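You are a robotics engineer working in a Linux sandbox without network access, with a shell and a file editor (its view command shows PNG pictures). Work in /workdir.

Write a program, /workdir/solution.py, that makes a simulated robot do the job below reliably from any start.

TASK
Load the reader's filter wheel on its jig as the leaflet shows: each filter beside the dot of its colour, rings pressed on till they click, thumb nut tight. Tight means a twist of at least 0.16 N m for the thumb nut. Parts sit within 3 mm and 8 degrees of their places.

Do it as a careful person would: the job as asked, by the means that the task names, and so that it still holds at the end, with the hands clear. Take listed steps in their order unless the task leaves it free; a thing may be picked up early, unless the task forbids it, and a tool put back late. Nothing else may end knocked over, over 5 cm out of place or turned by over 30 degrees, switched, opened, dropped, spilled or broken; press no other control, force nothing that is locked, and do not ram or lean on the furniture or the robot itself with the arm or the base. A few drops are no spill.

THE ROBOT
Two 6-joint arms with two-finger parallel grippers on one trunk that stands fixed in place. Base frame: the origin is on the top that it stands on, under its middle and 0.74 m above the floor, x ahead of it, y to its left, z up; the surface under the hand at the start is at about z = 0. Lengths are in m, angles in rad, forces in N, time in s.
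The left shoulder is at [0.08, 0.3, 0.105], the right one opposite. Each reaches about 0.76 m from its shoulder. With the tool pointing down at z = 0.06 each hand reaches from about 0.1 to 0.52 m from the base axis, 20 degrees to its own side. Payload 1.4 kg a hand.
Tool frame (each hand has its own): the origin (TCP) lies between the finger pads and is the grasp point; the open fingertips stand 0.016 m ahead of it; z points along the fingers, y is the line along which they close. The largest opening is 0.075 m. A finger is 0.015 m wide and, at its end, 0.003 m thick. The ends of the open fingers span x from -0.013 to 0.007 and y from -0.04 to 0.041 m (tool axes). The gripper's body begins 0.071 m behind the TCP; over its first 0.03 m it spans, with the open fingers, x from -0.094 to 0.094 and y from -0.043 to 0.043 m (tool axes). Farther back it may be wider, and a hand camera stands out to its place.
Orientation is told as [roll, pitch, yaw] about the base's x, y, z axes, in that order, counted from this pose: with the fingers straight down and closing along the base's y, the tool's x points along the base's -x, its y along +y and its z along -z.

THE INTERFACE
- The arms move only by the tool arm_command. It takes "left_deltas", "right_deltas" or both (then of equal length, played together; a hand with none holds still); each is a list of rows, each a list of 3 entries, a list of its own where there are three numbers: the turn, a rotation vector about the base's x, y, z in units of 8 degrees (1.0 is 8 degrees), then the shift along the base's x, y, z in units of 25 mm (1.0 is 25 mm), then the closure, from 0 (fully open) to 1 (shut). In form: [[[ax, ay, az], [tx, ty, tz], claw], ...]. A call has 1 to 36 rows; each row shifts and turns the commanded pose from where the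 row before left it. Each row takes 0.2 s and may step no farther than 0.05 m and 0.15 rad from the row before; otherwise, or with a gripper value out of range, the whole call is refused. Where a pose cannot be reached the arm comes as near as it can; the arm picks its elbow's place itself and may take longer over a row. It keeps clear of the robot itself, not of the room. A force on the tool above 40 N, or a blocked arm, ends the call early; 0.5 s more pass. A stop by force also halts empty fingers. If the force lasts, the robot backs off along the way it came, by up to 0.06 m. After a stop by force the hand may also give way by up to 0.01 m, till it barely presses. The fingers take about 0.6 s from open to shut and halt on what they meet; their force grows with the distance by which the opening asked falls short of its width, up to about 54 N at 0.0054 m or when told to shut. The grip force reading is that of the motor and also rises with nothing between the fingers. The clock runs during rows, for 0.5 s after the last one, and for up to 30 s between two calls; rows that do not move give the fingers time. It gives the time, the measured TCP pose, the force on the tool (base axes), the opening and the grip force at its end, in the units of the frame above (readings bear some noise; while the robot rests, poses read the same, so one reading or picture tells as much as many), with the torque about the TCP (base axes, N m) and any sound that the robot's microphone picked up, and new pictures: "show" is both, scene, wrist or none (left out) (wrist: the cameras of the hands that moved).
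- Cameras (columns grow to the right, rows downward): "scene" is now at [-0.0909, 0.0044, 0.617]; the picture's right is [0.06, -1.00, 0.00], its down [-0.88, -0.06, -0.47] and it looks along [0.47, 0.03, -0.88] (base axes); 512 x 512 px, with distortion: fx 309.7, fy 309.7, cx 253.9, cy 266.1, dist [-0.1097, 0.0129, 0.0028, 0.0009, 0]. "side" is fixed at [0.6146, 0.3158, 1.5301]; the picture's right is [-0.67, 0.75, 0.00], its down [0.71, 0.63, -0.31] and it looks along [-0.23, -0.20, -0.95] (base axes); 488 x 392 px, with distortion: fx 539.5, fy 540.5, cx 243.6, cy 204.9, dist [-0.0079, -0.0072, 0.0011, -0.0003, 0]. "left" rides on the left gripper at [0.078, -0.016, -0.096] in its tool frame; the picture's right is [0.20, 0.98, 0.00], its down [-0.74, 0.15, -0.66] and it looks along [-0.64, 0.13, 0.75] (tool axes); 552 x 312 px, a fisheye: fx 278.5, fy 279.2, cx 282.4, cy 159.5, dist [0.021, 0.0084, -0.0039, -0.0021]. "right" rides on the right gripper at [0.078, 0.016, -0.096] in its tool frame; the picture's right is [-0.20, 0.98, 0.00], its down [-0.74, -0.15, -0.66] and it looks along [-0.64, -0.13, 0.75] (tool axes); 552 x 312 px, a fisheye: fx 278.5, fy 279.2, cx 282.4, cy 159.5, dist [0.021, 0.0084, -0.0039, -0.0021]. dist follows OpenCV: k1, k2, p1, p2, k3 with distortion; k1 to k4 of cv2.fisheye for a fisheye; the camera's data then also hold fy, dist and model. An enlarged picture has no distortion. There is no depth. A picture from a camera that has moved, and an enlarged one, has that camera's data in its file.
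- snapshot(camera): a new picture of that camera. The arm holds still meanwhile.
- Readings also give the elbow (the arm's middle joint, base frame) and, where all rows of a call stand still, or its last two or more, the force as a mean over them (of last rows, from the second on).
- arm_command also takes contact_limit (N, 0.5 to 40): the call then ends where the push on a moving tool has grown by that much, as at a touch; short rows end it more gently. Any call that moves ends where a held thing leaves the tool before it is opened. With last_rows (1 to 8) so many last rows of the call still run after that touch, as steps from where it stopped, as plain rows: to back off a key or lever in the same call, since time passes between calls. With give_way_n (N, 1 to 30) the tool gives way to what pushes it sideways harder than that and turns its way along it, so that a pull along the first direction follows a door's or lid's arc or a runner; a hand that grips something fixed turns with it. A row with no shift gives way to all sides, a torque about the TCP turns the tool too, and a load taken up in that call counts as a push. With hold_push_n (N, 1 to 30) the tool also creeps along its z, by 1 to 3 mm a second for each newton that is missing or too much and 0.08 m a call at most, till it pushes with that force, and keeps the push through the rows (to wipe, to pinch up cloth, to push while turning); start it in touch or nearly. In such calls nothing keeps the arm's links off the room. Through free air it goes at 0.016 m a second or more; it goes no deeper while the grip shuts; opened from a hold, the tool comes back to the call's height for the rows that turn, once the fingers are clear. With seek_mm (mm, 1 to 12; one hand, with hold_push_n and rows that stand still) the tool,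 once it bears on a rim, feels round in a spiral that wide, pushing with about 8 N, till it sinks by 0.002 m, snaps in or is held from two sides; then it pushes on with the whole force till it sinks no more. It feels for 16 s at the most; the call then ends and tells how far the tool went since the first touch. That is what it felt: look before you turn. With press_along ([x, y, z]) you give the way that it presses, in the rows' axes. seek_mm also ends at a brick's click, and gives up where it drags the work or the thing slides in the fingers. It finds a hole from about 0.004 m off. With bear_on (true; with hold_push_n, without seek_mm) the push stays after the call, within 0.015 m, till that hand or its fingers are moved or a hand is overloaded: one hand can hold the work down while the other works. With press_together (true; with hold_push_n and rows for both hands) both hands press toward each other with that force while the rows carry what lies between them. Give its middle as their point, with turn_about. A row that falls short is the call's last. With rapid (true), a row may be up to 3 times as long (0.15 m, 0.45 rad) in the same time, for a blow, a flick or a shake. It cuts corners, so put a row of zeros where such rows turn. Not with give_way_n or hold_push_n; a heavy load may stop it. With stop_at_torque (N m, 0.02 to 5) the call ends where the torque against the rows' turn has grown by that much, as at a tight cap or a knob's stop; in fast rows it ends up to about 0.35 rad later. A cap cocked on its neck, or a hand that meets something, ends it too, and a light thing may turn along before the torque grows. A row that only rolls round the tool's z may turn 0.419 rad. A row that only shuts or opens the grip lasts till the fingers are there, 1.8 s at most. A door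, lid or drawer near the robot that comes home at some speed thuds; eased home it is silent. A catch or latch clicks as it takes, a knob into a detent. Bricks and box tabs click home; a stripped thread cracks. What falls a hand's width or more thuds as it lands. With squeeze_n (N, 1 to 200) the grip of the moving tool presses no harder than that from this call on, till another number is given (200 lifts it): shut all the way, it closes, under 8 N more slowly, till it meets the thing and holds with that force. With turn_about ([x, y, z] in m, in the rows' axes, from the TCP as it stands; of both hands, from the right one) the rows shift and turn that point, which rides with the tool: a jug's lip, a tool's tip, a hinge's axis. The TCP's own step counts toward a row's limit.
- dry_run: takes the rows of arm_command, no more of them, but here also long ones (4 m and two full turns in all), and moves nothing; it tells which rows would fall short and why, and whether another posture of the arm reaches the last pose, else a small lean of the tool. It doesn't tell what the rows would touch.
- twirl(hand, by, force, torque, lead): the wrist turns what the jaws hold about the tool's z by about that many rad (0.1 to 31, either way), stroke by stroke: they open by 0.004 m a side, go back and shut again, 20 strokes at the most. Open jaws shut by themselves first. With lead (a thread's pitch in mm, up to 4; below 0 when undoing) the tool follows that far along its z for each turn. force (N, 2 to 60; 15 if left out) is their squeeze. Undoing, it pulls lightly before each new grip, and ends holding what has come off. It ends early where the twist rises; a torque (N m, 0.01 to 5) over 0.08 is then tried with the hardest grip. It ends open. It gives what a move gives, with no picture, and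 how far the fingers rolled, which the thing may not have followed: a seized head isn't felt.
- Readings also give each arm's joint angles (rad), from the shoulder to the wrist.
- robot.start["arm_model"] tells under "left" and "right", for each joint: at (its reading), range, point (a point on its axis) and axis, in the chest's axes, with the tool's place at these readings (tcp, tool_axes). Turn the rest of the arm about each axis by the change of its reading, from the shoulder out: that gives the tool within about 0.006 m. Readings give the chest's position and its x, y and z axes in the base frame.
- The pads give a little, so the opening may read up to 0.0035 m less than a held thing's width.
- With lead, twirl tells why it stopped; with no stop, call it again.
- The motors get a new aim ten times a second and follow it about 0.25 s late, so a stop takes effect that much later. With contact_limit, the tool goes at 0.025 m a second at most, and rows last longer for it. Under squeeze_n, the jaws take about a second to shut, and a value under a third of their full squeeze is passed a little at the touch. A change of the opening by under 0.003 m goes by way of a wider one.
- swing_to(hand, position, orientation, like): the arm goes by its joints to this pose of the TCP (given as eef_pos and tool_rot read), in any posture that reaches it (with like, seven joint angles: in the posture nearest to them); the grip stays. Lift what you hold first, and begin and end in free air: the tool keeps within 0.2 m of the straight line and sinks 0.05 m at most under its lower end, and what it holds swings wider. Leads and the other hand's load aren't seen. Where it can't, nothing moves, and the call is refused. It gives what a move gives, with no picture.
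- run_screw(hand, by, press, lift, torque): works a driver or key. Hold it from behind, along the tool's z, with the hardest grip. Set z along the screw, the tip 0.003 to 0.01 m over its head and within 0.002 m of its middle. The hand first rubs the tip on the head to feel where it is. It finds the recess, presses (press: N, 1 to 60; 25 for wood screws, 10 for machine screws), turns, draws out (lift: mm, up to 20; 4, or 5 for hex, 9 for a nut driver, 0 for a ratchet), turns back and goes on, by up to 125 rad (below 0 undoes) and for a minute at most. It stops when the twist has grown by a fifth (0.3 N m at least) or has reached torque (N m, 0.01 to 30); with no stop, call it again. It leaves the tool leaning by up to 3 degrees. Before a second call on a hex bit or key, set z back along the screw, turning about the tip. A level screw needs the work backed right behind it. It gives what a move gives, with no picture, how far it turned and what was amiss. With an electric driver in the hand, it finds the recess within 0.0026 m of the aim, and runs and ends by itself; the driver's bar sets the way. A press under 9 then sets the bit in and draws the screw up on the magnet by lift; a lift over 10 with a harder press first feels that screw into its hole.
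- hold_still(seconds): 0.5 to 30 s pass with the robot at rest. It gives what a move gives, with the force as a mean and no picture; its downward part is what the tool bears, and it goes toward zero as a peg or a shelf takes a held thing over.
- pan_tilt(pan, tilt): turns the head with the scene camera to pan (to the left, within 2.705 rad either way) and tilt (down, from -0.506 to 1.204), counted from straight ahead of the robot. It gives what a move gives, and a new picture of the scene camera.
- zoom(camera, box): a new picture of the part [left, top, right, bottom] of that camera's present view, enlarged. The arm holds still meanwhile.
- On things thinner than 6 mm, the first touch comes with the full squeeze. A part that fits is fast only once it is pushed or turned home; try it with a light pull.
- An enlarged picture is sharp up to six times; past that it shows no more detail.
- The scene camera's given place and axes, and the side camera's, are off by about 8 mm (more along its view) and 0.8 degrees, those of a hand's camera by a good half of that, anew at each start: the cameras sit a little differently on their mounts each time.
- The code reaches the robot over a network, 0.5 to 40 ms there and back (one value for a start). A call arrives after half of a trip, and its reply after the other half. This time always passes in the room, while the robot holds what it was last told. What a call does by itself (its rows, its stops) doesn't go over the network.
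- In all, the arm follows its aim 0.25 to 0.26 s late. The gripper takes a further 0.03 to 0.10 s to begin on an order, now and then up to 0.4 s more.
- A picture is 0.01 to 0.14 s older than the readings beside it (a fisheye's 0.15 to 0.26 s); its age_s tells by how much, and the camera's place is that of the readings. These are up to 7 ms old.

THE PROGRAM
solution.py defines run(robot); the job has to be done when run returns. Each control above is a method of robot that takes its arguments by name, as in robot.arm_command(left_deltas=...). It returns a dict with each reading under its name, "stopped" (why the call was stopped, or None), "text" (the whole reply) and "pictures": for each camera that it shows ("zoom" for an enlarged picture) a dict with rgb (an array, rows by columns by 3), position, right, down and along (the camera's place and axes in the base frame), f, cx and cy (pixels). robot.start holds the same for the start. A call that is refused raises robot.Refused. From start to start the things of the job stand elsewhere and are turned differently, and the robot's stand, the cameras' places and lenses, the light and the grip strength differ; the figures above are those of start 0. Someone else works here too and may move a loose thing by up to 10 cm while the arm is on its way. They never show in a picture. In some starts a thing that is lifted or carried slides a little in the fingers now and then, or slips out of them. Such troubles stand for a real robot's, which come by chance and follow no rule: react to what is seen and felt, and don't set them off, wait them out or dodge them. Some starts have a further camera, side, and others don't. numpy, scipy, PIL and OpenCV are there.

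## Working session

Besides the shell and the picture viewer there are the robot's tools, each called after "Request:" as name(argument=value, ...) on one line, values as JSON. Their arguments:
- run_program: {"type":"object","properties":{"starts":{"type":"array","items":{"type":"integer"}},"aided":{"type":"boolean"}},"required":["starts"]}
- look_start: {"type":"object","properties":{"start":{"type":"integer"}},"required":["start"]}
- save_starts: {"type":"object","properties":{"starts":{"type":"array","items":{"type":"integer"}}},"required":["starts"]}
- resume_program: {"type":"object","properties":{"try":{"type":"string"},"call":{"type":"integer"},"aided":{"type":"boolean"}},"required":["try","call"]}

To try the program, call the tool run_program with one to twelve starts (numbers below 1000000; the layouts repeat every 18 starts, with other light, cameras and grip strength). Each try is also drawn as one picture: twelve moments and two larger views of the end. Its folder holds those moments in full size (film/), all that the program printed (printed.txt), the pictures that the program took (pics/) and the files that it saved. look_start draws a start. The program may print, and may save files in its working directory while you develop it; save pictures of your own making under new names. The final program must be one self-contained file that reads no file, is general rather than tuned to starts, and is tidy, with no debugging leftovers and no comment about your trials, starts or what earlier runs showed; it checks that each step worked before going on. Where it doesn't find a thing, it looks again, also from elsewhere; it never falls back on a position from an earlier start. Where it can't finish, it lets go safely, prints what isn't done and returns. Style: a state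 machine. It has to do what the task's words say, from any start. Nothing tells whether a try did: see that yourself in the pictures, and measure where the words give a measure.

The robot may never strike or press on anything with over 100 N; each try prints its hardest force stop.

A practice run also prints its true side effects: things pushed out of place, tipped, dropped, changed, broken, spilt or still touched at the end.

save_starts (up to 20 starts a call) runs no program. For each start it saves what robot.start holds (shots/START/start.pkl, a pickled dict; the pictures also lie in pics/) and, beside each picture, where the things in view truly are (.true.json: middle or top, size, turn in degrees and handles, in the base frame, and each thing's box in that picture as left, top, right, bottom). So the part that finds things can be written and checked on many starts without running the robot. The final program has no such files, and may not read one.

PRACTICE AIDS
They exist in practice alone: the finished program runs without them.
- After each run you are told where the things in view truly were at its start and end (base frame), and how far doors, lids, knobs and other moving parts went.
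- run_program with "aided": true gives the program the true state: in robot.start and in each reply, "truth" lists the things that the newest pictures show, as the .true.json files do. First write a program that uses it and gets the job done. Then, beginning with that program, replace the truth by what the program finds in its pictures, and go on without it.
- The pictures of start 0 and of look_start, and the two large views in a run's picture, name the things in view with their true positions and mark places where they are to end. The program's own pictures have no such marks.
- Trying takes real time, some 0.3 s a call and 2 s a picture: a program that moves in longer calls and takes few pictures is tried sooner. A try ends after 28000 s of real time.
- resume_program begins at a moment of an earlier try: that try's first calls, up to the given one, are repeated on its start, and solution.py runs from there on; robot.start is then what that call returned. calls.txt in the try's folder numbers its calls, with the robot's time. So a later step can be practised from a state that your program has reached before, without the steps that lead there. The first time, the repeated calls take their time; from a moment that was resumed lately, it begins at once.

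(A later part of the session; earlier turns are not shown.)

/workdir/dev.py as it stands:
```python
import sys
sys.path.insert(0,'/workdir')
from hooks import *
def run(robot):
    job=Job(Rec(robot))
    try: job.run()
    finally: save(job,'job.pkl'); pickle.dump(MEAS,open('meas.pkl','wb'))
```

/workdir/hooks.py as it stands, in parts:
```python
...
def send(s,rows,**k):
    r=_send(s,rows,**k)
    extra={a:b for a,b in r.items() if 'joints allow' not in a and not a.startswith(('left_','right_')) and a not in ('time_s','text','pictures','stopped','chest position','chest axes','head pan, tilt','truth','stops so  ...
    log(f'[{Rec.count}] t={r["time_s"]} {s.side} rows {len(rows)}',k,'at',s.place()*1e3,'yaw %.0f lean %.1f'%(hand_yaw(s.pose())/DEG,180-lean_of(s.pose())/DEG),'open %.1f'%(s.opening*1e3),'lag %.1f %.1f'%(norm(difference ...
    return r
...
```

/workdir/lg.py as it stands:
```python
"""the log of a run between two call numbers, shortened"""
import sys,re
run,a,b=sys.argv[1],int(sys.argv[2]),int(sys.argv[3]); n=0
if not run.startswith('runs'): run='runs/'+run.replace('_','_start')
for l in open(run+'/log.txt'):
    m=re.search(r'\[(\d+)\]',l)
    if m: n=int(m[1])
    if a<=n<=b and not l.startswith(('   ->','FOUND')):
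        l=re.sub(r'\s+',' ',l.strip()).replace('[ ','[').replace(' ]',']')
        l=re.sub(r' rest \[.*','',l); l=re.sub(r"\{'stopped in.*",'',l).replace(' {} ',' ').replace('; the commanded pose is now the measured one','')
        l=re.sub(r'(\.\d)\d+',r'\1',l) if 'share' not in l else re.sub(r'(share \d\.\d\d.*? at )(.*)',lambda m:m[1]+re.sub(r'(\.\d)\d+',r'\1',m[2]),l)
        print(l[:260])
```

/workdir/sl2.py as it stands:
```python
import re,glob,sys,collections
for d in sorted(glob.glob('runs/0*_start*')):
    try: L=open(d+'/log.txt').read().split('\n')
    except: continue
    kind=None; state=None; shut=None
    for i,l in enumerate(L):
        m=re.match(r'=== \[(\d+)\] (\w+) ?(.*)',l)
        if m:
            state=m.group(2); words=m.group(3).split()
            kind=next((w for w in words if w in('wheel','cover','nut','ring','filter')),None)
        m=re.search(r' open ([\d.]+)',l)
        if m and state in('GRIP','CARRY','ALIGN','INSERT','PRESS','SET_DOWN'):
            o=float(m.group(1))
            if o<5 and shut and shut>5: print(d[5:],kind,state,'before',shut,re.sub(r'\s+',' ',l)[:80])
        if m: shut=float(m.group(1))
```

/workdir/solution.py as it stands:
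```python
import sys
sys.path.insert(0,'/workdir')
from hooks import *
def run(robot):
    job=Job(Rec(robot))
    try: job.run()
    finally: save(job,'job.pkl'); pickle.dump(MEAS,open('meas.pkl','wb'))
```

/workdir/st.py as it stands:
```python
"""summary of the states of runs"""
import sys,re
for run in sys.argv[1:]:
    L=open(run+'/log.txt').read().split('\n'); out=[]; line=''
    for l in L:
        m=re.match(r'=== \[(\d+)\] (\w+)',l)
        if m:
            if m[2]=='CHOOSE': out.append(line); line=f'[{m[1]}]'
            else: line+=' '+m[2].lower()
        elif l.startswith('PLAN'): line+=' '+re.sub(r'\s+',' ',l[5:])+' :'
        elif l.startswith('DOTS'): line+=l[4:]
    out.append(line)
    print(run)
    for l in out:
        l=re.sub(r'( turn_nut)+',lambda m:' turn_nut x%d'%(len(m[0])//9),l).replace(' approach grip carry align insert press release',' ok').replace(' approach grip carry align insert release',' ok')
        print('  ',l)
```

```bash
cd /workdir && sed -i "s/'F',s.force,/'F',np.array(r[s.side+'_wrist_force']),/" hooks.py && python3 -c "import hooks" && cp dev.py solution.py
```

```text
(no output)
```

Request:
run_program(starts=[37,38,39,41,42,43,44,45,46,47,48,49])

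```text
start 37: the program ran to its end; ended at 1051 s after 455 calls; force stops 0; side effects: none; picture: runs/048_start37/film.png
truly, at the start (base frame, m): filter wheel middle [0.176, 0.142, 0.013], turned -55.0 degrees; purple filter middle [0.316, -0.239, 0.009], turned -112.0 degrees; blue filter middle [0.28, -0.133, 0.009], turned 58.0 degrees; green filter middle [0.468, -0.243, 0.009], turned -4.0 degrees; yellow filter middle [0.237, -0.3, 0.009], turned 43.0 degrees; orange filter middle [0.337, -0.295, 0.009], turned 162.0 degrees; red filter middle [0.337, -0.147, 0.009], turned -169.0 degrees; dust cover middle [0.373, 0.325, 0.009], turned -83.0 degrees; retaining ring middle [0.438, -0.093, 0.008], turned -37.0 degrees; retaining ring middle [0.393, -0.213, 0.008], turned -81.0 degrees; retaining ring middle [0.409, -0.281, 0.008], turned -93.0 degrees; retaining ring middle [0.458, -0.17, 0.008], turned 11.0 degrees; retaining ring middle [0.593, -0.242, 0.008], turned 79.0 degrees; retaining ring middle [0.475, -0.306, 0.008], turned 40.0 degrees; thumb nut middle [0.328, 0.122, 0.012], turned -58.0 degrees; red sample tube middle [0.268, -0.431, 0.065], turned -90.0 degrees
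truly, at the end (base frame, m): filter wheel middle [0.387, 0.02, 0.027], turned -90.0 degrees; purple filter middle [0.387, -0.032, 0.026], turned -83.0 degrees; blue filter middle [0.432, -0.006, 0.026], turned 79.0 degrees; yellow filter middle [0.387, 0.072, 0.026], turned 123.0 degrees; orange filter middle [0.342, 0.046, 0.026], turned -148.0 degrees; red filter middle [0.342, -0.006, 0.026], turned 171.0 degrees; dust cover middle [0.387, 0.02, 0.049], turned -123.0 degrees; retaining ring middle [0.432, -0.006, 0.03], turned -97.0 degrees; retaining ring middle [0.387, 0.072, 0.03], turned -71.0 degrees; retaining ring middle [0.342, 0.046, 0.03], turned -59.0 degrees; retaining ring middle [0.387, -0.032, 0.03], turned 61.0 degrees; retaining ring middle [0.432, 0.046, 0.03], turned 89.0 degrees; retaining ring middle [0.342, -0.006, 0.03], turned 100.0 degrees; thumb nut middle [0.387, 0.02, 0.069], turned -52.0 degrees; tube block middle [0.267, -0.495, 0.025], turned -90.0 degrees; rotor bucket middle [0.252, -0.905, 0.045], turned -90.0 degrees
The filter wheel is loaded.

start 38: the program ran to its end; ended at 953 s after 434 calls; force stops 0; side effects: none; picture: runs/048_start38/film.png
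truly, at the start (base frame, m): filter wheel middle [0.227, 0.161, 0.013], turned 76.0 degrees; purple filter middle [0.302, -0.154, 0.009], turned -29.0 degrees; blue filter middle [0.225, 0.037, 0.009], turned -126.0 degrees; green filter middle [0.324, -0.314, 0.009], turned -68.0 degrees; yellow filter middle [0.224, -0.308, 0.009], turned -148.0 degrees; orange filter middle [0.139, -0.118, 0.009], turned 96.0 degrees; red filter middle [0.276, -0.093, 0.009], turned 175.0 degrees; dust cover middle [0.403, 0.338, 0.009], turned -90.0 degrees; retaining ring middle [0.376, -0.09, 0.008], turned -101.0 degrees; retaining ring middle [0.398, -0.198, 0.008], turned -109.0 degrees; retaining ring middle [0.312, -0.24, 0.008], turned 32.0 degrees; retaining ring middle [0.438, -0.123, 0.008], turned -83.0 degrees; retaining ring middle [0.511, -0.24, 0.008], turned -6.0 degrees; retaining ring middle [0.478, -0.361, 0.008], turned -76.0 degrees; thumb nut middle [0.362, 0.186, 0.012], turned -166.0 degrees; red sample tube middle [0.268, -0.431, 0.065], turned -90.0 degrees
truly, at the end (base frame, m): filter wheel middle [0.387, 0.02, 0.027], turned -90.0 degrees; purple filter middle [0.387, -0.032, 0.026], turned -19.0 degrees; blue filter middle [0.431, -0.006, 0.026], turned -107.0 degrees; green filter middle [0.431, 0.046, 0.026], turned -30.0 degrees; yellow filter middle [0.386, 0.073, 0.026], turned -68.0 degrees; orange filter middle [0.341, 0.046, 0.026], turned 136.0 degrees; red filter middle [0.341, -0.006, 0.026], turned -175.0 degrees; dust cover middle [0.387, 0.02, 0.049], turned -140.0 degrees; retaining ring middle [0.432, 0.046, 0.03], turned -60.0 degrees; retaining ring middle [0.341, 0.046, 0.03], turned -79.0 degrees; retaining ring middle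 [0.342, -0.006, 0.03], turned 72.0 degrees; retaining ring middle [0.387, -0.032, 0.03], turned -93.0 degrees; retaining ring middle [0.386, 0.072, 0.03], turned 34.0 degrees; retaining ring middle [0.432, -0.006, 0.03], turned -56.0 degrees; thumb nut middle [0.387, 0.02, 0.069], turned -179.0 degrees; tube block middle [0.267, -0.495, 0.025], turned -90.0 degrees
The filter wheel is loaded.

start 39: the program ran to its end; ended at 948 s after 435 calls; force stops 0; side effects: none; picture: runs/048_start39/film.png
truly, at the start (base frame, m): filter wheel middle [0.252, 0.205, 0.013], turned -33.0 degrees; purple filter middle [0.323, -0.201, 0.009], turned 154.0 degrees; blue filter middle [0.228, -0.108, 0.009], turned 132.0 degrees; green filter middle [0.26, -0.38, 0.009], turned 6.0 degrees; yellow filter middle [0.244, -0.175, 0.009], turned -109.0 degrees; orange filter middle [0.294, -0.308, 0.009], turned 163.0 degrees; red filter middle [0.212, -0.029, 0.009], turned 77.0 degrees; dust cover middle [0.395, 0.408, 0.009], turned 85.0 degrees; retaining ring middle [0.365, -0.094, 0.008], turned -33.0 degrees; retaining ring middle [0.407, -0.242, 0.008], turned -99.0 degrees; retaining ring middle [0.418, -0.324, 0.008], turned 98.0 degrees; retaining ring middle [0.471, -0.104, 0.008], turned 67.0 degrees; retaining ring middle [0.504, -0.232, 0.008], turned -152.0 degrees; retaining ring middle [0.556, -0.329, 0.008], turned -119.0 degrees; thumb nut middle [0.481, 0.115, 0.012], turned -66.0 degrees; red sample tube middle [0.268, -0.431, 0.065], turned -90.0 degrees
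truly, at the end (base frame, m): filter wheel middle [0.387, 0.02, 0.027], turned -90.0 degrees; purple filter middle [0.387, -0.032, 0.026], turned 174.0 degrees; blue filter middle [0.431, -0.006, 0.026], turned 163.0 degrees; yellow filter middle [0.386, 0.072, 0.026], turned -69.0 degrees; orange filter middle [0.341, 0.046, 0.026], turned -146.0 degrees; red filter middle [0.342, -0.007, 0.026], turned 67.0 degrees; dust cover middle [0.387, 0.019, 0.049], turned 25.0 degrees; retaining ring middle [0.432, 0.046, 0.03], turned -4.0 degrees; retaining ring middle [0.342, -0.006, 0.03], turned -59.0 degrees; retaining ring middle [0.342, 0.046, 0.03], turned 148.0 degrees; retaining ring middle [0.387, -0.032, 0.03], turned 57.0 degrees; retaining ring middle [0.387, 0.072, 0.03], turned -112.0 degrees; retaining ring middle [0.432, -0.006, 0.03], turned -98.0 degrees; thumb nut middle [0.387, 0.02, 0.069], turned -69.0 degrees; blue sample tube middle [0.268, -0.557, 0.065], turned -90.0 degrees; blue sample tube middle [0.268, -0.515, 0.065], turned -90.0 degrees
The filter wheel is loaded.

start 41: the program ran to its end; ended at 927 s after 439 calls; force stops 0; side effects: none; picture: runs/048_start41/film.png
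truly, at the start (base frame, m): filter wheel middle [0.316, 0.212, 0.013], turned -72.0 degrees; purple filter middle [0.251, -0.137, 0.009], turned -130.0 degrees; blue filter middle [0.227, 0.046, 0.009], turned -102.0 degrees; green filter middle [0.238, -0.316, 0.009], turned 22.0 degrees; yellow filter middle [0.221, -0.186, 0.009], turned 174.0 degrees; orange filter middle [0.103, -0.182, 0.009], turned 95.0 degrees; red filter middle [0.272, -0.009, 0.009], turned 69.0 degrees; dust cover middle [0.523, 0.378, 0.009], turned -25.0 degrees; retaining ring middle [0.345, -0.09, 0.008], turned 124.0 degrees; retaining ring middle [0.33, -0.207, 0.008], turned 70.0 degrees; retaining ring middle [0.397, -0.23, 0.008], turned -85.0 degrees; retaining ring middle [0.467, -0.116, 0.008], turned 156.0 degrees; retaining ring middle [0.478, -0.19, 0.008], turned -128.0 degrees; retaining ring middle [0.528, -0.292, 0.008], turned -133.0 degrees; thumb nut middle [0.466, 0.161, 0.012], turned 55.0 degrees; red sample tube middle [0.268, -0.431, 0.065], turned -90.0 degrees
truly, at the end (base frame, m): filter wheel middle [0.387, 0.02, 0.027], turned -90.0 degrees; purple filter middle [0.387, -0.032, 0.026], turned -130.0 degrees; blue filter middle [0.432, -0.006, 0.026], turned -122.0 degrees; yellow filter middle [0.387, 0.072, 0.026], turned -157.0 degrees; orange filter middle [0.342, 0.046, 0.026], turned 115.0 degrees; red filter middle [0.342, -0.006, 0.026], turned 69.0 degrees; dust cover middle [0.387, 0.02, 0.049], turned -75.0 degrees; retaining ring middle [0.432, 0.046, 0.03], turned 163.0 degrees; retaining ring middle [0.342, 0.046, 0.03], turned 99.0 degrees; retaining ring middle [0.342, -0.006, 0.03], turned -45.0 degrees; retaining ring middle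 [0.387, -0.032, 0.03], turned 146.0 degrees; retaining ring middle [0.432, -0.006, 0.03], turned -118.0 degrees; retaining ring middle [0.387, 0.072, 0.03], turned -84.0 degrees; thumb nut middle [0.387, 0.02, 0.069], turned 42.0 degrees; tube block middle [0.267, -0.495, 0.025], turned -90.0 degrees; red sample tube middle [0.268, -0.431, 0.065], turned -90.0 degrees
The filter wheel is loaded.

start 42: the program ran to its end; ended at 891 s after 403 calls; force stops 0; side effects: none; picture: runs/048_start42/film.png
truly, at the start (base frame, m): filter wheel middle [0.253, 0.225, 0.013], turned -52.0 degrees; purple filter middle [0.207, -0.08, 0.009], turned 22.0 degrees; blue filter middle [0.289, -0.062, 0.009], turned -82.0 degrees; green filter middle [0.342, -0.371, 0.009], turned 101.0 degrees; yellow filter middle [0.207, -0.328, 0.009], turned 141.0 degrees; orange filter middle [0.125, -0.18, 0.009], turned -43.0 degrees; red filter middle [0.252, -0.146, 0.009], turned -140.0 degrees; dust cover middle [0.562, 0.389, 0.009], turned -44.0 degrees; retaining ring middle [0.324, -0.153, 0.008], turned -86.0 degrees; retaining ring middle [0.395, -0.183, 0.008], turned -102.0 degrees; retaining ring middle [0.409, -0.252, 0.008], turned -74.0 degrees; retaining ring middle [0.415, -0.118, 0.008], turned 106.0 degrees; retaining ring middle [0.497, -0.26, 0.008], turned 169.0 degrees; retaining ring middle [0.585, -0.291, 0.008], turned -163.0 degrees; thumb nut middle [0.425, 0.171, 0.012], turned 43.0 degrees; red sample tube middle [0.268, -0.431, 0.065], turned -90.0 degrees
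truly, at the end (base frame, m): filter wheel middle [0.387, 0.02, 0.027], turned -90.0 degrees; purple filter middle [0.387, -0.032, 0.026], turned 2.0 degrees; blue filter middle [0.431, -0.006, 0.026], turned -62.0 degrees; green filter middle [0.432, 0.046, 0.026], turned -180.0 degrees; yellow filter middle [0.387, 0.072, 0.026], turned -129.0 degrees; orange filter middle [0.343, 0.047, 0.026], turned -24.0 degrees; red filter middle [0.342, -0.006, 0.026], turned -130.0 degrees; dust cover middle [0.387, 0.02, 0.049], turned -94.0 degrees; retaining ring middle [0.342, 0.047, 0.03], turned -66.0 degrees; retaining ring middle [0.342, -0.005, 0.03], turned -72.0 degrees; retaining ring middle [0.432, -0.006, 0.03], turned -64.0 degrees; retaining ring middle [0.387, 0.072, 0.03], turned 126.0 degrees; retaining ring middle [0.387, -0.032, 0.03], turned 169.0 degrees; retaining ring middle [0.432, 0.046, 0.03], turned -103.0 degrees; thumb nut middle [0.387, 0.02, 0.069], turned 30.0 degrees; blue sample tube middle [0.268, -0.557, 0.065], turned -90.0 degrees
The filter wheel is loaded.

start 43: the program ran to its end; ended at 884 s after 399 calls; force stops 0; side effects: none; picture: runs/048_start43/film.png
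truly, at the start (base frame, m): filter wheel middle [0.26, 0.251, 0.013], turned -42.0 degrees; purple filter middle [0.293, -0.184, 0.009], turned 76.0 degrees; blue filter middle [0.218, -0.089, 0.009], turned 136.0 degrees; green filter middle [0.299, -0.32, 0.009], turned -50.0 degrees; yellow filter middle [0.236, -0.236, 0.009], turned -60.0 degrees; orange filter middle [0.345, -0.24, 0.009], turned -93.0 degrees; red filter middle [0.258, 0.013, 0.009], turned 71.0 degrees; dust cover middle [0.464, 0.37, 0.009], turned 93.0 degrees; retaining ring middle [0.329, -0.11, 0.008], turned -63.0 degrees; retaining ring middle [0.408, -0.225, 0.008], turned -96.0 degrees; retaining ring middle [0.359, -0.362, 0.008], turned -68.0 degrees; retaining ring middle [0.403, -0.123, 0.008], turned 39.0 degrees; retaining ring middle [0.526, -0.284, 0.008], turned -22.0 degrees; retaining ring middle [0.475, -0.181, 0.008], turned 51.0 degrees; thumb nut middle [0.428, 0.133, 0.012], turned -176.0 degrees; red sample tube middle [0.268, -0.431, 0.065], turned -90.0 degrees
truly, at the end (base frame, m): filter wheel middle [0.387, 0.02, 0.027], turned -90.0 degrees; purple filter middle [0.386, -0.032, 0.026], turned 86.0 degrees; blue filter middle [0.431, -0.007, 0.026], turned 166.0 degrees; green filter middle [0.432, 0.045, 0.026], turned 0.0 degrees; yellow filter middle [0.387, 0.071, 0.026], turned -10.0 degrees; orange filter middle [0.342, 0.046, 0.026], turned -53.0 degrees; red filter middle [0.341, -0.006, 0.026], turned 60.0 degrees; dust cover middle [0.387, 0.019, 0.049], turned 43.0 degrees; retaining ring middle [0.432, -0.006, 0.03], turned -43.0 degrees; retaining ring middle [0.342, -0.006, 0.03], turned -56.0 degrees; retaining ring middle [0.432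, 0.046, 0.03], turned -39.0 degrees; retaining ring middle [0.387, 0.072, 0.03], turned 59.0 degrees; retaining ring middle [0.342, 0.046, 0.03], turned 28.0 degrees; retaining ring middle [0.387, -0.032, 0.03], turned 41.0 degrees; thumb nut middle [0.387, 0.02, 0.069], turned -179.0 degrees; tube block middle [0.267, -0.495, 0.025], turned -90.0 degrees
The filter wheel is loaded.

start 44: the program ran to its end; ended at 855 s after 391 calls; force stops 0; side effects: none; picture: runs/048_start44/film.png
truly, at the start (base frame, m): filter wheel middle [0.189, 0.027, 0.013], turned 148.0 degrees; purple filter middle [0.307, -0.344, 0.009], turned 55.0 degrees; blue filter middle [0.234, -0.119, 0.009], turned 80.0 degrees; green filter middle [0.382, -0.524, 0.009], turned 45.0 degrees; yellow filter middle [0.208, -0.424, 0.009], turned -80.0 degrees; orange filter middle [0.174, -0.223, 0.009], turned -128.0 degrees; red filter middle [0.232, -0.262, 0.009], turned -9.0 degrees; dust cover middle [0.527, 0.21, 0.009], turned 170.0 degrees; retaining ring middle [0.266, -0.189, 0.008], turned -54.0 degrees; retaining ring middle [0.388, -0.271, 0.008], turned -107.0 degrees; retaining ring middle [0.346, -0.416, 0.008], turned 45.0 degrees; retaining ring middle [0.465, -0.262, 0.008], turned -35.0 degrees; retaining ring middle [0.489, -0.438, 0.008], turned -56.0 degrees; retaining ring middle [0.545, -0.508, 0.008], turned -16.0 degrees; thumb nut middle [0.485, -0.097, 0.012], turned -78.0 degrees; wheel leaflet middle [0.628, -0.132, 0.133], turned -89.0 degrees
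truly, at the end (base frame, m): filter wheel middle [0.387, -0.13, 0.027], turned -91.0 degrees; purple filter middle [0.386, -0.181, 0.026], turned 85.0 degrees; blue filter middle [0.432, -0.156, 0.026], turned 49.0 degrees; green filter middle [0.432, -0.104, 0.026], turned 134.0 degrees; yellow filter middle [0.388, -0.078, 0.026], turned 0.0 degrees; orange filter middle [0.342, -0.103, 0.026], turned -88.0 degrees; red filter middle [0.341, -0.155, 0.026], turned 20.0 degrees; dust cover middle [0.386, -0.13, 0.049], turned 130.0 degrees; retaining ring middle [0.341, -0.155, 0.03], turned -54.0 degrees; retaining ring middle [0.342, -0.103, 0.03], turned -67.0 degrees; retaining ring middle [0.386, -0.182, 0.03], turned 75.0 degrees; retaining ring middle [0.431, -0.156, 0.03], turned -25.0 degrees; retaining ring middle [0.388, -0.078, 0.03], turned 4.0 degrees; retaining ring middle [0.432, -0.104, 0.03], turned 34.0 degrees; thumb nut middle [0.387, -0.13, 0.069], turned -62.0 degrees; red sample tube middle [0.268, -0.623, 0.065], turned -90.0 degrees
The filter wheel is loaded.

start 45: the program ran to its end; ended at 973 s after 439 calls; force stops 0; side effects: none; picture: runs/048_start45/film.png
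truly, at the start (base frame, m): filter wheel middle [0.242, 0.241, 0.013], turned -141.0 degrees; purple filter middle [0.283, -0.117, 0.009], turned 31.0 degrees; blue filter middle [0.159, -0.135, 0.009], turned -165.0 degrees; green filter middle [0.326, -0.37, 0.009], turned 8.0 degrees; yellow filter middle [0.167, -0.201, 0.009], turned 31.0 degrees; orange filter middle [0.127, -0.086, 0.009], turned -80.0 degrees; red filter middle [0.284, -0.185, 0.009], turned 56.0 degrees; dust cover middle [0.464, 0.329, 0.009], turned -78.0 degrees; retaining ring middle [0.382, -0.092, 0.008], turned 17.0 degrees; retaining ring middle [0.373, -0.191, 0.008], turned 95.0 degrees; retaining ring middle [0.289, -0.261, 0.008], turned -60.0 degrees; retaining ring middle [0.437, -0.192, 0.008], turned -99.0 degrees; retaining ring middle [0.543, -0.256, 0.008], turned 91.0 degrees; retaining ring middle [0.562, -0.383, 0.008], turned -18.0 degrees; thumb nut middle [0.393, 0.141, 0.012], turned 104.0 degrees; red sample tube middle [0.268, -0.431, 0.065], turned -90.0 degrees
truly, at the end (base frame, m): filter wheel middle [0.387, 0.02, 0.027], turned -90.0 degrees; purple filter middle [0.387, -0.032, 0.026], turned 22.0 degrees; blue filter middle [0.432, -0.007, 0.026], turned -124.0 degrees; green filter middle [0.432, 0.046, 0.026], turned 17.0 degrees; yellow filter middle [0.387, 0.072, 0.026], turned 72.0 degrees; orange filter middle [0.342, 0.046, 0.026], turned -30.0 degrees; red filter middle [0.342, -0.006, 0.026], turned 76.0 degrees; dust cover middle [0.387, 0.02, 0.049], turned -141.0 degrees; retaining ring middle [0.387, -0.032, 0.03], turned -33.0 degrees; retaining ring middle [0.342, 0.046, 0.03], turned 125.0 degrees; retaining ring middle [0.342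, -0.006, 0.03], turned -21.0 degrees; retaining ring middle [0.432, -0.006, 0.03], turned -98.0 degrees; retaining ring middle [0.432, 0.046, 0.03], turned 151.0 degrees; retaining ring middle [0.387, 0.072, 0.03], turned 41.0 degrees; thumb nut middle [0.387, 0.02, 0.069], turned 112.0 degrees; blue sample tube middle [0.268, -0.557, 0.065], turned -90.0 degrees
The filter wheel is loaded.

start 46: the program ran to its end; ended at 1300 s after 579 calls; force stops 0; side effects: none; picture: runs/048_start46/film.png
truly, at the start (base frame, m): filter wheel middle [0.172, -0.003, 0.013], turned -169.0 degrees; purple filter middle [0.359, -0.415, 0.009], turned 16.0 degrees; blue filter middle [0.14, -0.308, 0.009], turned 13.0 degrees; green filter middle [0.29, -0.531, 0.009], turned -5.0 degrees; yellow filter middle [0.137, -0.52, 0.009], turned -56.0 degrees; orange filter middle [0.178, -0.42, 0.009], turned -16.0 degrees; red filter middle [0.273, -0.308, 0.009], turned -12.0 degrees; dust cover middle [0.406, 0.15, 0.009], turned -73.0 degrees; retaining ring middle [0.34, -0.254, 0.008], turned 102.0 degrees; retaining ring middle [0.262, -0.395, 0.008], turned -121.0 degrees; retaining ring middle [0.417, -0.437, 0.008], turned 153.0 degrees; retaining ring middle [0.356, -0.343, 0.008], turned -114.0 degrees; retaining ring middle [0.422, -0.359, 0.008], turned -75.0 degrees; retaining ring middle [0.525, -0.402, 0.008], turned 129.0 degrees; thumb nut middle [0.322, -0.023, 0.012], turned -24.0 degrees; wheel leaflet middle [0.572, -0.095, 0.133], turned -94.0 degrees
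truly, at the end (base frame, m): filter wheel middle [0.337, -0.13, 0.027], turned -90.0 degrees; purple filter middle [0.336, -0.182, 0.026], turned 56.0 degrees; blue filter middle [0.382, -0.156, 0.026], turned -71.0 degrees; green filter middle [0.381, -0.104, 0.026], turned 43.0 degrees; yellow filter middle [0.336, -0.078, 0.026], turned 143.0 degrees; orange filter middle [0.292, -0.104, 0.026], turned 74.0 degrees; red filter middle [0.291, -0.156, 0.026], turned 18.0 degrees; dust cover middle [0.336, -0.13, 0.049], turned -113.0 degrees; retaining ring middle [0.336, -0.182, 0.03], turned 102.0 degrees; retaining ring middle [0.292, -0.104, 0.03], turned -41.0 degrees; retaining ring middle [0.382, -0.104, 0.03], turned -157.0 degrees; retaining ring middle [0.291, -0.156, 0.03], turned -75.0 degrees; retaining ring middle [0.382, -0.156, 0.03], turned -15.0 degrees; retaining ring middle [0.337, -0.078, 0.03], turned -151.0 degrees; thumb nut middle [0.337, -0.13, 0.069], turned -67.0 degrees; blue sample tube middle [0.218, -0.665, 0.065], turned -90.0 degrees
The filter wheel is loaded.

start 47: the program ran to its end; ended at 869 s after 418 calls; force stops 0; side effects: none; picture: runs/048_start47/film.png
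truly, at the start (base frame, m): filter wheel middle [0.13, 0.627, 0.013], turned -60.0 degrees; purple filter middle [0.187, 0.354, 0.009], turned -66.0 degrees; blue filter middle [0.198, 0.446, 0.009], turned -58.0 degrees; green filter middle [0.308, 0.161, 0.009], turned -103.0 degrees; yellow filter middle [0.21, 0.123, 0.009], turned 76.0 degrees; orange filter middle [0.234, 0.263, 0.009], turned 7.0 degrees; red filter middle [0.249, 0.312, 0.009], turned -90.0 degrees; dust cover middle [0.425, 0.76, 0.009], turned -94.0 degrees; retaining ring middle [0.348, 0.334, 0.008], turned -70.0 degrees; retaining ring middle [0.418, 0.262, 0.008], turned -32.0 degrees; retaining ring middle [0.297, 0.086, 0.008], turned -40.0 degrees; retaining ring middle [0.421, 0.351, 0.008], turned 90.0 degrees; retaining ring middle [0.544, 0.186, 0.008], turned 31.0 degrees; retaining ring middle [0.295, 0.257, 0.008], turned 14.0 degrees; thumb nut middle [0.382, 0.585, 0.012], turned 159.0 degrees; rotor leaflet middle [0.571, -0.29, 0.133], turned -90.0 degrees
truly, at the end (base frame, m): filter wheel middle [0.337, 0.47, 0.027], turned -90.0 degrees; purple filter middle [0.337, 0.418, 0.026], turned -96.0 degrees; blue filter middle [0.382, 0.443, 0.026], turned -87.0 degrees; green filter middle [0.383, 0.495, 0.026], turned -42.0 degrees; yellow filter middle [0.337, 0.522, 0.026], turned 116.0 degrees; orange filter middle [0.293, 0.496, 0.026], turned 57.0 degrees; red filter middle [0.292, 0.444, 0.026], turned -59.0 degrees; dust cover middle [0.338, 0.47, 0.049], turned -114.0 degrees; retaining ring middle [0.292, 0.496, 0.03], turned -29.0 degrees; retaining ring middle [0.338, 0.522, 0.03], turned 8.0 degrees; retaining ring middle [0.383, 0.495, 0.03],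 turned -10.0 degrees; retaining ring middle [0.382, 0.443, 0.03], turned 120.0 degrees; retaining ring middle [0.337, 0.418, 0.03], turned 101.0 degrees; retaining ring middle [0.292, 0.444, 0.03], turned 64.0 degrees; thumb nut middle [0.337, 0.47, 0.069], turned 136.0 degrees; rotor bucket middle [0.202, -0.455, 0.045], turned -90.0 degrees
The filter wheel is loaded.

start 48: the program ran to its end; ended at 1334 s after 571 calls; force stops 0; side effects: none; picture: runs/048_start48/film.png
truly, at the start (base frame, m): filter wheel middle [0.323, 0.224, 0.013], turned 178.0 degrees; purple filter middle [0.425, -0.259, 0.009], turned -110.0 degrees; blue filter middle [0.266, -0.019, 0.009], turned 44.0 degrees; green filter middle [0.336, -0.353, 0.009], turned -29.0 degrees; yellow filter middle [0.176, -0.313, 0.009], turned -40.0 degrees; orange filter middle [0.266, -0.212, 0.009], turned -174.0 degrees; red filter middle [0.202, 0.055, 0.009], turned 40.0 degrees; dust cover middle [0.596, 0.338, 0.009], turned -92.0 degrees; retaining ring middle [0.334, -0.115, 0.008], turned 127.0 degrees; retaining ring middle [0.404, -0.184, 0.008], turned -77.0 degrees; retaining ring middle [0.369, -0.273, 0.008], turned -174.0 degrees; retaining ring middle [0.452, -0.095, 0.008], turned 102.0 degrees; retaining ring middle [0.468, -0.199, 0.008], turned -78.0 degrees; retaining ring middle [0.554, -0.272, 0.008], turned -25.0 degrees; thumb nut middle [0.465, 0.204, 0.012], turned 31.0 degrees; red sample tube middle [0.268, -0.431, 0.065], turned -90.0 degrees
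truly, at the end (base frame, m): filter wheel middle [0.387, 0.02, 0.027], turned -89.0 degrees; purple filter middle [0.388, -0.032, 0.026], turned -78.0 degrees; blue filter middle [0.432, -0.005, 0.026], turned 65.0 degrees; green filter middle [0.432, 0.046, 0.026], turned 75.0 degrees; yellow filter middle [0.386, 0.071, 0.026], turned 51.0 degrees; orange filter middle [0.342, 0.045, 0.026], turned -141.0 degrees; red filter middle [0.343, -0.007, 0.026], turned 52.0 degrees; dust cover middle [0.387, 0.019, 0.049], turned -132.0 degrees; retaining ring middle [0.342, 0.045, 0.03], turned 149.0 degrees; retaining ring middle [0.343, -0.007, 0.03], turned -45.0 degrees; retaining ring middle [0.386, 0.072, 0.03], turned -123.0 degrees; retaining ring middle [0.388, -0.032, 0.03], turned 64.0 degrees; retaining ring middle [0.433, -0.006, 0.03], turned -66.0 degrees; retaining ring middle [0.432, 0.046, 0.03], turned -30.0 degrees; thumb nut middle [0.387, 0.02, 0.069], turned 18.0 degrees; blue sample tube middle [0.268, -0.557, 0.065], turned -90.0 degrees
The filter wheel is loaded.

start 49: the program ran to its end; ended at 855 s after 403 calls; force stops 0; side effects: none; picture: runs/048_start49/film.png
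truly, at the start (base frame, m): filter wheel middle [0.22, 0.075, 0.013], turned -63.0 degrees; purple filter middle [0.336, -0.272, 0.009], turned -140.0 degrees; blue filter middle [0.219, -0.115, 0.009], turned 157.0 degrees; green filter middle [0.225, -0.372, 0.009], turned -103.0 degrees; yellow filter middle [0.268, -0.323, 0.009], turned -48.0 degrees; orange filter middle [0.191, -0.181, 0.009], turned -130.0 degrees; red filter middle [0.286, -0.16, 0.009], turned 4.0 degrees; dust cover middle [0.475, 0.209, 0.009], turned -76.0 degrees; retaining ring middle [0.394, -0.246, 0.008], turned -102.0 degrees; retaining ring middle [0.402, -0.326, 0.008], turned -99.0 degrees; retaining ring middle [0.328, -0.427, 0.008], turned 25.0 degrees; retaining ring middle [0.472, -0.217, 0.008], turned -96.0 degrees; retaining ring middle [0.473, -0.29, 0.008], turned 136.0 degrees; retaining ring middle [0.516, -0.356, 0.008], turned -76.0 degrees; thumb nut middle [0.47, 0.034, 0.012], turned 91.0 degrees; red sample tube middle [0.268, -0.531, 0.065], turned -90.0 degrees
truly, at the end (base frame, m): filter wheel middle [0.387, -0.08, 0.027], turned -90.0 degrees; purple filter middle [0.387, -0.131, 0.026], turned -121.0 degrees; blue filter middle [0.432, -0.106, 0.026], turned 136.0 degrees; green filter middle [0.432, -0.054, 0.026], turned -33.0 degrees; yellow filter middle [0.387, -0.028, 0.026], turned 1.0 degrees; orange filter middle [0.342, -0.053, 0.026], turned -120.0 degrees; red filter middle [0.341, -0.105, 0.026], turned 4.0 degrees; dust cover middle [0.387, -0.08, 0.049], turned -116.0 degrees; retaining ring middle [0.342, -0.105, 0.03], turned -72.0 degrees; retaining ring middle [0.342, -0.053, 0.03], turned -49.0 degrees; retaining ring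 middle [0.386, -0.132, 0.03], turned 65.0 degrees; retaining ring middle [0.387, -0.028, 0.03], turned -66.0 degrees; retaining ring middle [0.432, -0.106, 0.03], turned 166.0 degrees; retaining ring middle [0.432, -0.054, 0.03], turned -26.0 degrees; thumb nut middle [0.387, -0.08, 0.069], turned 97.0 degrees; blue sample tube middle [0.268, -0.657, 0.065], turned -90.0 degrees
The filter wheel is loaded.
```

```bash
cd /workdir && python3 st.py runs/048_start* | grep -v ": ok$" | grep -v "survey$\|read_dots" | cut -c1-230; python3 sl2.py | grep 048; grep -c . /dev/null; for s in 37 39 41; do grep -A40 "RELEASE green" runs/048_start$s/log.txt | grep OFFSET | head -1; done
```

```text
runs/048_start37
   [171] ring at pocket 1 <- ring [ 403.9 -281.05 -0.01] right cost 0.73 tilt 8 pick 0 put 50 cpu 9.5 : approach recover search
   [284] ring at pocket 4 <- ring [ 594.42 -247.8 -0.01] right cost 5.06 tilt 36 pick 60 put None ('HALT', array([200., -60., 0.]), 60) cpu 6.1 : approach
   [287] ring at pocket 4 <- ring [ 590.28 -242.54 0. ] right cost 5.12 tilt -32 pick -110 put None ('HALT', array([200., -60., 0.]), -30) cpu 7.1 : approach recover search
   [303] ring at pocket 4 <- ring [ 596.18 -246.73 -0.02] right cost 5.14 tilt 36 pick 60 put None ('HALT', array([200., -60., 0.]), 60) cpu 6.3 : approach
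   [306] ring at pocket 4 <- ring [ 590.48 -242.98 -0.01] right cost 5.63 tilt 36 pick 70 put None ('HALT', array([200., -60., 0.]), 60) cpu 5.5 : approach grip set_down
   [363] nut <- nut [335.49 121.78 -0. ] left cost 1.30 tilt 24 pick -30 put 20 cpu 1.4 : approach grip carry align start_nut turn_nut x13 finish
runs/048_start38
   [145] green filter at pocket 4 <- green filter [ 328.16 -313.18 -0.01] right cost 1.03 tilt 24 pick 0 put 40 cpu 2.9 : approach recover search
   [340] nut <- nut [364.53 186.38 -0.01] left cost 1.50 tilt 20 pick -20 put 10 cpu 1.4 : approach grip carry align start_nut turn_nut x14 finish
runs/048_start39
   [157] green filter at pocket 4 <- green filter [ 263.31 -381.41 -0.01] right cost 2.42 tilt 0 pick 70 put None ('HALT', array([160., -20., 0.]), 70) cpu 5.6 : approach grip set_down
   [342] nut <- nut [483.47 114.36 -0.01] left cost 1.29 tilt 24 pick -20 put 20 cpu 1.7 : approach grip carry align start_nut turn_nut x13 finish
runs/048_start41
   [167] green filter at pocket 4 <- green filter [ 239.26 -319.58 -0. ] right cost 1.09 tilt 20 pick 30 put 40 cpu 1.8 : approach recover search
   [342] nut <- nut [468.5 160.42 -0.01] left cost 1.45 tilt 20 pick -20 put 10 cpu 1.6 : approach grip carry align start_nut turn_nut x14 finish
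runs/048_start42
   [309] nut <- nut [427.59 171.02 -0. ] left cost 1.45 tilt 20 pick -20 put 10 cpu 1.6 : approach grip carry align start_nut turn_nut x14 finish
runs/048_start43
   [309] nut <- nut [430.86 132.22 -0. ] left cost 1.31 tilt 24 pick -20 put 20 cpu 1.1 : approach grip carry align start_nut turn_nut x13 finish
runs/048_start44
   [299] nut <- nut [484.47 -97.9 -0.01] right cost 1.09 tilt 16 pick 20 put 80 cpu 1.6 : approach grip carry align start_nut turn_nut x13 finish
runs/048_start45
   [294] cover <- cover [467.68 328.8 0.01] left cost 0.83 tilt 12 pick 0 put -40 cpu 1.4 : approach recover search
   [311] cover <- cover [430.94 404.53 0.02] left cost 0.83 tilt 12 pick 20 put -40 cpu 1.1 : approach grip recover search
   [350] nut <- nut [395. 140.36 -0.01] left cost 1.45 tilt 24 pick -30 put 20 cpu 1.2 : approach grip carry align start_nut turn_nut x13 finish
runs/048_start46
   [111] red filter at pocket 1 <- red filter [ 291.04 -323.98 -0.03] right cost 0.67 tilt 0 pick -40 put 30 cpu 4.8 : approach
   [149] green filter at pocket 4 <- green filter [ 292.1 -536.63 -0. ] right cost 1.04 tilt 4 pick 0 put 30 cpu 3.1 : approach
   [151] green filter at pocket 4 <- green filter [ 305.2 -591.53 0.02] right cost 2.88 tilt -26 pick 50 put 130 cpu 3.1 : ok recover search comb
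   [214] green filter at pocket 4 <- green filter [ 384.28 -107.28 21.43] left lean 22 cost 0.65 tilt 20 pick -40 put None cpu 6.6 : approach grip set_down
   [249] blue filter at pocket 3 <- blue filter [ 140.82 -311.49 -0. ] right cost 4.03 tilt -26 pick -60 put -70 cpu 6.2 : ok recover search comb
   [316] blue filter at pocket 3 <- blue filter [ 379.88 -154.62 24.66] right lean 29 cost 0.90 tilt 24 pick 100 put None cpu 8.1 : approach grip set_down
   [485] nut <- nut [323.81 -24.81 0. ] right cost 0.81 tilt 4 pick 60 put 60 cpu 2.0 : approach grip carry align start_nut turn_nut x13 finish
runs/048_start47
   [323] nut <- nut [386.21 586.39 0. ] left cost 0.80 tilt 8 pick 40 put 60 cpu 1.0 : approach grip carry align start_nut turn_nut x13 finish
runs/048_start48
   [283] ring at pocket 4 <- ring [ 557.26 -275.53 -0.01] right cost 1.94 tilt 28 pick 50 put 70 cpu 1.3 : approach grip carry align insert press align insert press align insert press set_down review comb
   [353] green filter at pocket 4 <- green filter [430. 48.45 26.55] left lean 38 cost 0.60 tilt 36 pick -40 put None cpu 7.9 : approach grip recover search comb
   [400] green filter at pocket 4 <- green filter [429.43 48.11 27.03] left lean 38 cost 0.94 tilt 20 pick -40 put None cpu 10.0 : approach grip set_down
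   [452] true_up
   [481] nut <- nut [468.04 202.95 -0. ] left cost 1.29 tilt 20 pick -10 put 20 cpu 1.5 : approach grip carry align start_nut turn_nut x13 finish
runs/048_start49
   [304] nut <- nut [468.66 35.38 -0.01] right cost 1.17 tilt 20 pick 40 put 90 cpu 1.6 : approach grip carry align start_nut turn_nut x13 finish
048_start45 cover GRIP before 26.7 [318] t=683.7 left rows 6 {} at [429.21 403.4 47.82] yaw 20 lean 12.0 open 0.1 l
0
  OFFSET [-0.12  0.11  0.07]
  OFFSET [-0.09 -0.18  0.08]
  OFFSET [ 0.28  0.5  -0.52]
```

```bash
cd /workdir && python3 lg.py 048_46 158 176 | cut -c1-220; echo; python3 lg.py 048_46 256 274 | cut -c1-220
```

```text
[158] t=340.9 right rows 6 at [308.6 -586.6 51.7] yaw 50 lean 26.2 open 23.5 lag 2.3 0.1 F [-0.1 -0.3 -1.9] M [-0.0, -0.0, 0.0]
[159] match filter share 1.00 n 99 at [305.7 -590.0 26.9] d [-0.1 0.2 0.0] [0.3 0.4 1.2]
=== [159] CARRY green filter at pocket 4
[160] t=348.8 right rows 35 at [380.8 -102.2 73.1] yaw 130 lean 26.2 open 23.5 lag 0.5 0.3 F [0.8 1.5 0.8] M [-0.0, 0.0, -0.0]
=== [160] ALIGN green filter at pocket 4
[161] match filter share 0.80 n 78 at [384.2 -106.4 47.0] d [-1.0 -0.5 0.1] [0.1 -0.1 -0.6]
[161] match wheel share 0.71 n 199 at [338.4 -132.1 15.5] d [0.1 -0.0 -0.1] [-0.7 0.1 0.6]
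OFF True [0.6 -0.1 29.1] lean 0.2 held [-7.2 0.0 24.8]
[162] t=351.9 right rows 10 at [381.3 -102.1 55.2] yaw 130 lean 26.3 open 23.5 lag 0.6 0.1 F [0. -0.1 0.3] M [-0.0, 0.0, 0.0]
[163] match filter share 0.78 n 64 at [382.6 -102.7 27.4] d [7.2 5.5 -0.3] [-1.5 2.8 -2.3]
[163] match wheel share 0.72 n 170 at [338.8 -132.0 14.7] d [0.1 -0.0 0.0] [-0.3 0.1 -0.1]
OFF True [-1.1 2.9 10.0] lean 8.2 held [-10.8 -0.4 25.1]
[164] t=355.4 right rows 12 at [380.3 -102. 56.8] yaw 130 lean 34.6 open 23.5 lag 0.6 0.2 F [0.3 -1.8 0.5] M [0.0, 0.0, 0.0]
[165] match filter share 0.79 n 65 at [384.2 -105.7 28.8] d [0.5 -0.5 -0.3] [0.2 0.0 -1.1]
[165] match wheel share 0.77 n 175 at [338.9 -131.9 15.0] d [0.1 -0.0 0.0] [-0.2 0.2 0.1]
OFF True [0.2 -0.1 11.8] lean 0.2 held [-10.8 -0.4 25.1]
OFFSET [0.2 -0.1 11.8]
=== [165] INSERT green filter at pocket 4
[166] t=357.8 right rows 7 at [381.0 -102.5 47.2] yaw 130 lean 35.2 open 23.5 lag 3.3 0.5 F [-1.4 0. 4.1] M [-0.0, 0.0, -0.0]
[167] match filter share 0.72 n 58 at [385.2 -106.5 19.2] d [0.4 -0.7 1.3] [0.3 0.0 -1.2]
[167] match wheel share 0.77 n 159 at [339.8 -133.0 14.6] d [0.0 -0.0 -0.1] [0.6 -0.8 -0.2]
OFF True [0.3 0.1 2.6] lean 0.7 held [-10.8 -0.4 25.1]
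OFFSET [0.3 0.1 2.6]
=== [167] RELEASE green filter at pocket 4
[168] t=359.5 right rows 4 at [380.7 -102.0 47.7] yaw 130 lean 35.3 open 23.5 lag 0.5 0.1 F [-1.5 -1.7 0.2] M [0.0, -0.0, -0.0]
[169] t=360.6 right rows 2 at [379.9 -101.5 47.6] yaw 130 lean 35.4 open 31.5 lag 0.4 0.3 F [-0.1 -0.7 1.2] M [0.0, 0.0, 0.0]
[170] t=362.4 right rows 6 at [379.4 -101.2 76.4] yaw 130 lean 35.4 open 31.5 lag 1.2 0.1 F [0.5 0.2 -0.7] M [-0.0, -0.0, 0.0]
[171] match wheel share 0.73 n 161 at [338.5 -131.7 15.7] d [0.2 -0.0 -0.1] [-0.6 0.4 0.8]
[171] match filter share 0.47 n 53 at [383.6 -107.2 20.6] d [0.4 -0.5 2.6] [-0.4 -1.2 2.6]
[171] match filter share 0.47 n 53 at [380.2 -102.8 16.4] d [0.4 -0.7 0.8] [-3.8 3.1 -1.4]
[172] t=364.6 right rows 5 at [379.9 -102.2 88.7] yaw 130 lean 35.5 open 31.5 lag 2.2 0.1 F [0.7 0.8 -1.1] M [0.0, -0.0, 0.0]
[173] match wheel share 0.76 n 165 at [339.2 -132.6 15.2] d [0.1 -0.0 -0.1] [0.1 -0.4 0.3]
[173] match filter share 0.50 n 57 at [382.3 -105.1 22.1] d [-0.6 -1.9 -1.1] [-1.7 0.8 4.2]
[173] match filter share 0.48 n 55 at [382.2 -105.4 22.9] d [-1.1 -1.6 -0.0] [-1.8 0.6 5.0]
[174] t=366.9 right rows 5 at [378.7 -101.8 102.0] yaw 130 lean 35.4 open 31.5 lag 1.7 0.1 F [0.3 0.4 -0.4] M [-0.0, 0.0, -0.0]
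[175] match wheel share 0.73 n 163 at [338.6 -131.7 15.1] d [0.1 -0.0 0.0] [-0.5 0.4 0.2]
[175] match filter share 0.48 n 55 at [381.7 -104.7 22.5] d [0.7 -1.1 -2.2] [-2.2 1.2 4.5]
[175] match filter share 0.48 n 54 at [381.8 -104.7 23.1] d [0.7 -1.4 -1.6] [-2.2 1.2 5.1]
OFFSET [0. 0. 0.]
=== [175] RECOVER green filter at pocket 4
[176] t=368.6 right rows 2 at [378.7 -101.0 102.8] yaw 130 lean 35.5 open 38.2 lag 0.9 0.0 F [0.3 -1.4 -0.9] M [0.0, -0.0, 0.0]

[256] t=571.0 right rows 6 at [144.2 -315.3 54.8] yaw -60 lean 25.7 open 23.2 lag 1.8 0.3 F [0.4 -0.2 -0.8] M [0.0, -0.0, 0.0]
[257] match filter share 0.90 n 89 at [142.7 -312.7 28.6] d [-0.3 -0.2 0.0] [0.2 -0.3 1.6]
=== [257] CARRY blue filter at pocket 3
[258] t=578.1 right rows 31 at [384.9 -160.5 75.6] yaw -70 lean 26.0 open 23.2 lag 0.6 0.0 F [-0.5 -0.3 0.6] M [0.0, 0.0, 0.0]
=== [258] ALIGN blue filter at pocket 3
[259] match filter share 0.90 n 87 at [384.0 -158.1 48.6] d [0.9 0.4 -0.0] [-0.1 0.1 0.0]
[259] match wheel share 0.75 n 209 at [337.6 -133.2 14.4] d [-0.1 -0.1 -0.3] [-1.1 -0.7 -0.3]
OFF True [1.5 0.7 30.8] lean 0.1 held [-9.0 -0.0 25.6]
[260] t=581.1 right rows 10 at [384.3 -161.3 56.7] yaw -70 lean 26.1 open 23.2 lag 0.5 0.2 F [0.2 0.2 0.2] M [0.0, -0.0, 0.0]
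[261] match filter share 0.95 n 77 at [383.8 -161.3 28.2] d [-8.8 -2.1 -0.9] [0.5 -2.8 -1.5]
[261] match wheel share 0.78 n 197 at [338.7 -132.4 15.0] d [0.0 -0.1 -0.1] [0.1 0.0 0.1]
OFF True [0.1 -2.8 10.3] lean 8.4 held [-12.1 -0.4 25.4]
[262] t=584.2 right rows 11 at [384.9 -163.4 57.0] yaw -70 lean 34.0 open 23.2 lag 1.1 0.4 F [0.4 0. 1.] M [-0.0, -0.0, 0.0]
[263] match filter share 0.95 n 77 at [383.4 -159.3 28.8] d [-0.1 0.4 -1.7] [-0.1 0.1 -0.2]
[263] match wheel share 0.72 n 184 at [338.3 -132.4 14.9] d [-0.1 0.0 0.0] [-0.2 0.0 0.0]
OFF True [0.0 -1.2 11.0] lean 0.5 held [-12.1 -0.4 25.4]
[264] t=587.0 right rows 9 at [386.2 -163.4 57.0] yaw -70 lean 34.3 open 23.2 lag 1.5 0.4 F [-0.4 -0.4 1.] M [-0.0, -0.0, -0.0]
[265] match filter share 0.91 n 75 at [384.6 -159.1 29.0] d [-0.2 0.5 -0.4] [-0.1 0.1 -0.1]
[265] match wheel share 0.71 n 179 at [338.1 -132.5 14.8] d [-0.0 0.0 0.0] [-0.5 -0.0 -0.0]
OFF True [1.5 -0.9 11.1] lean 0.4 held [-12.1 -0.4 25.4]
[266] t=589.7 right rows 9 at [385.7 -162.7 57.6] yaw -70 lean 34.2 open 23.2 lag 0.7 0.3 F [-0.4 0. 0.6] M [-0.0, 0.0, 0.0]
[267] match filter share 0.93 n 76 at [384.2 -158.5 29.6] d [-0.3 0.2 -0.2] [-0.0 0.1 -0.0]
[267] match wheel share 0.72 n 182 at [338.6 -132.4 14.7] d [-0.0 0.0 -0.0] [-0.0 -0.0 -0.1]
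OFF True [0.5 -0.2 11.8] lean 0.4 held [-12.1 -0.4 25.4]
OFFSET [0.5 -0.2 11.8]
=== [267] INSERT blue filter at pocket 3
[268] t=592.1 right rows 7 at [384.8 -162.0 47.9] yaw -70 lean 34.7 open 23.2 lag 2.8 0.5 F [-0.2 -1.8 4.] M [-0.0, 0.0, 0.0]
[269] match filter share 0.95 n 77 at [383.2 -157.7 20.0] d [-0.5 0.4 -0.4] [-0.0 0.0 -0.0]
[269] match wheel share 0.73 n 169 at [338.4 -131.9 14.2] d [-0.0 -0.0 0.2] [-0.1 0.4 -0.6]
OFF True [-0.2 0.0 2.5] lean 0.3 held [-12.1 -0.4 25.4]
OFFSET [-0.2 0.0 2.5]
=== [269] RELEASE blue filter at pocket 3
[270] t=593.6 right rows 3 at [384.9 -162.6 48.8] yaw -70 lean 34.9 open 23.2 lag 0.4 0.2 F [-0.4 -1.5 2.3] M [-0.0, 0.0, 0.0]
[271] t=595.2 right rows 2 at [384.4 -162.2 48.6] yaw -70 lean 34.9 open 31.2 lag 0.5 0.3 F [0.5 0.1 0.7] M [0.0, 0.0, -0.0]
[272] t=596.9 right rows 6 at [383.6 -161.8 77.7] yaw -70 lean 34.8 open 31.2 lag 1.0 0.1 F [-0.3 0.6 -1.2] M [0.0, -0.0, 0.0]
[273] match wheel share 0.65 n 158 at [338.1 -132.0 15.6] d [0.0 -0.0 0.0] [-0.5 0.3 0.8]
[273] match filter share 0.51 n 58 at [383.9 -165.7 15.7] d [-1.9 -0.7 -0.0] [0.2 -7.4 -2.2]
[273] match filter share 0.52 n 59 at [383.6 -165.7 14.5] d [-1.7 0.3 -0.0] [-0.0 -7.4 -3.4]
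[274] t=598.9 right rows 5 at [383.8 -161.8 92.0] yaw -70 lean 34.8 open 31.2 lag 0.1 0.1 F [0.7 0. -1.3] M [0.0, -0.0, -0.0]
```

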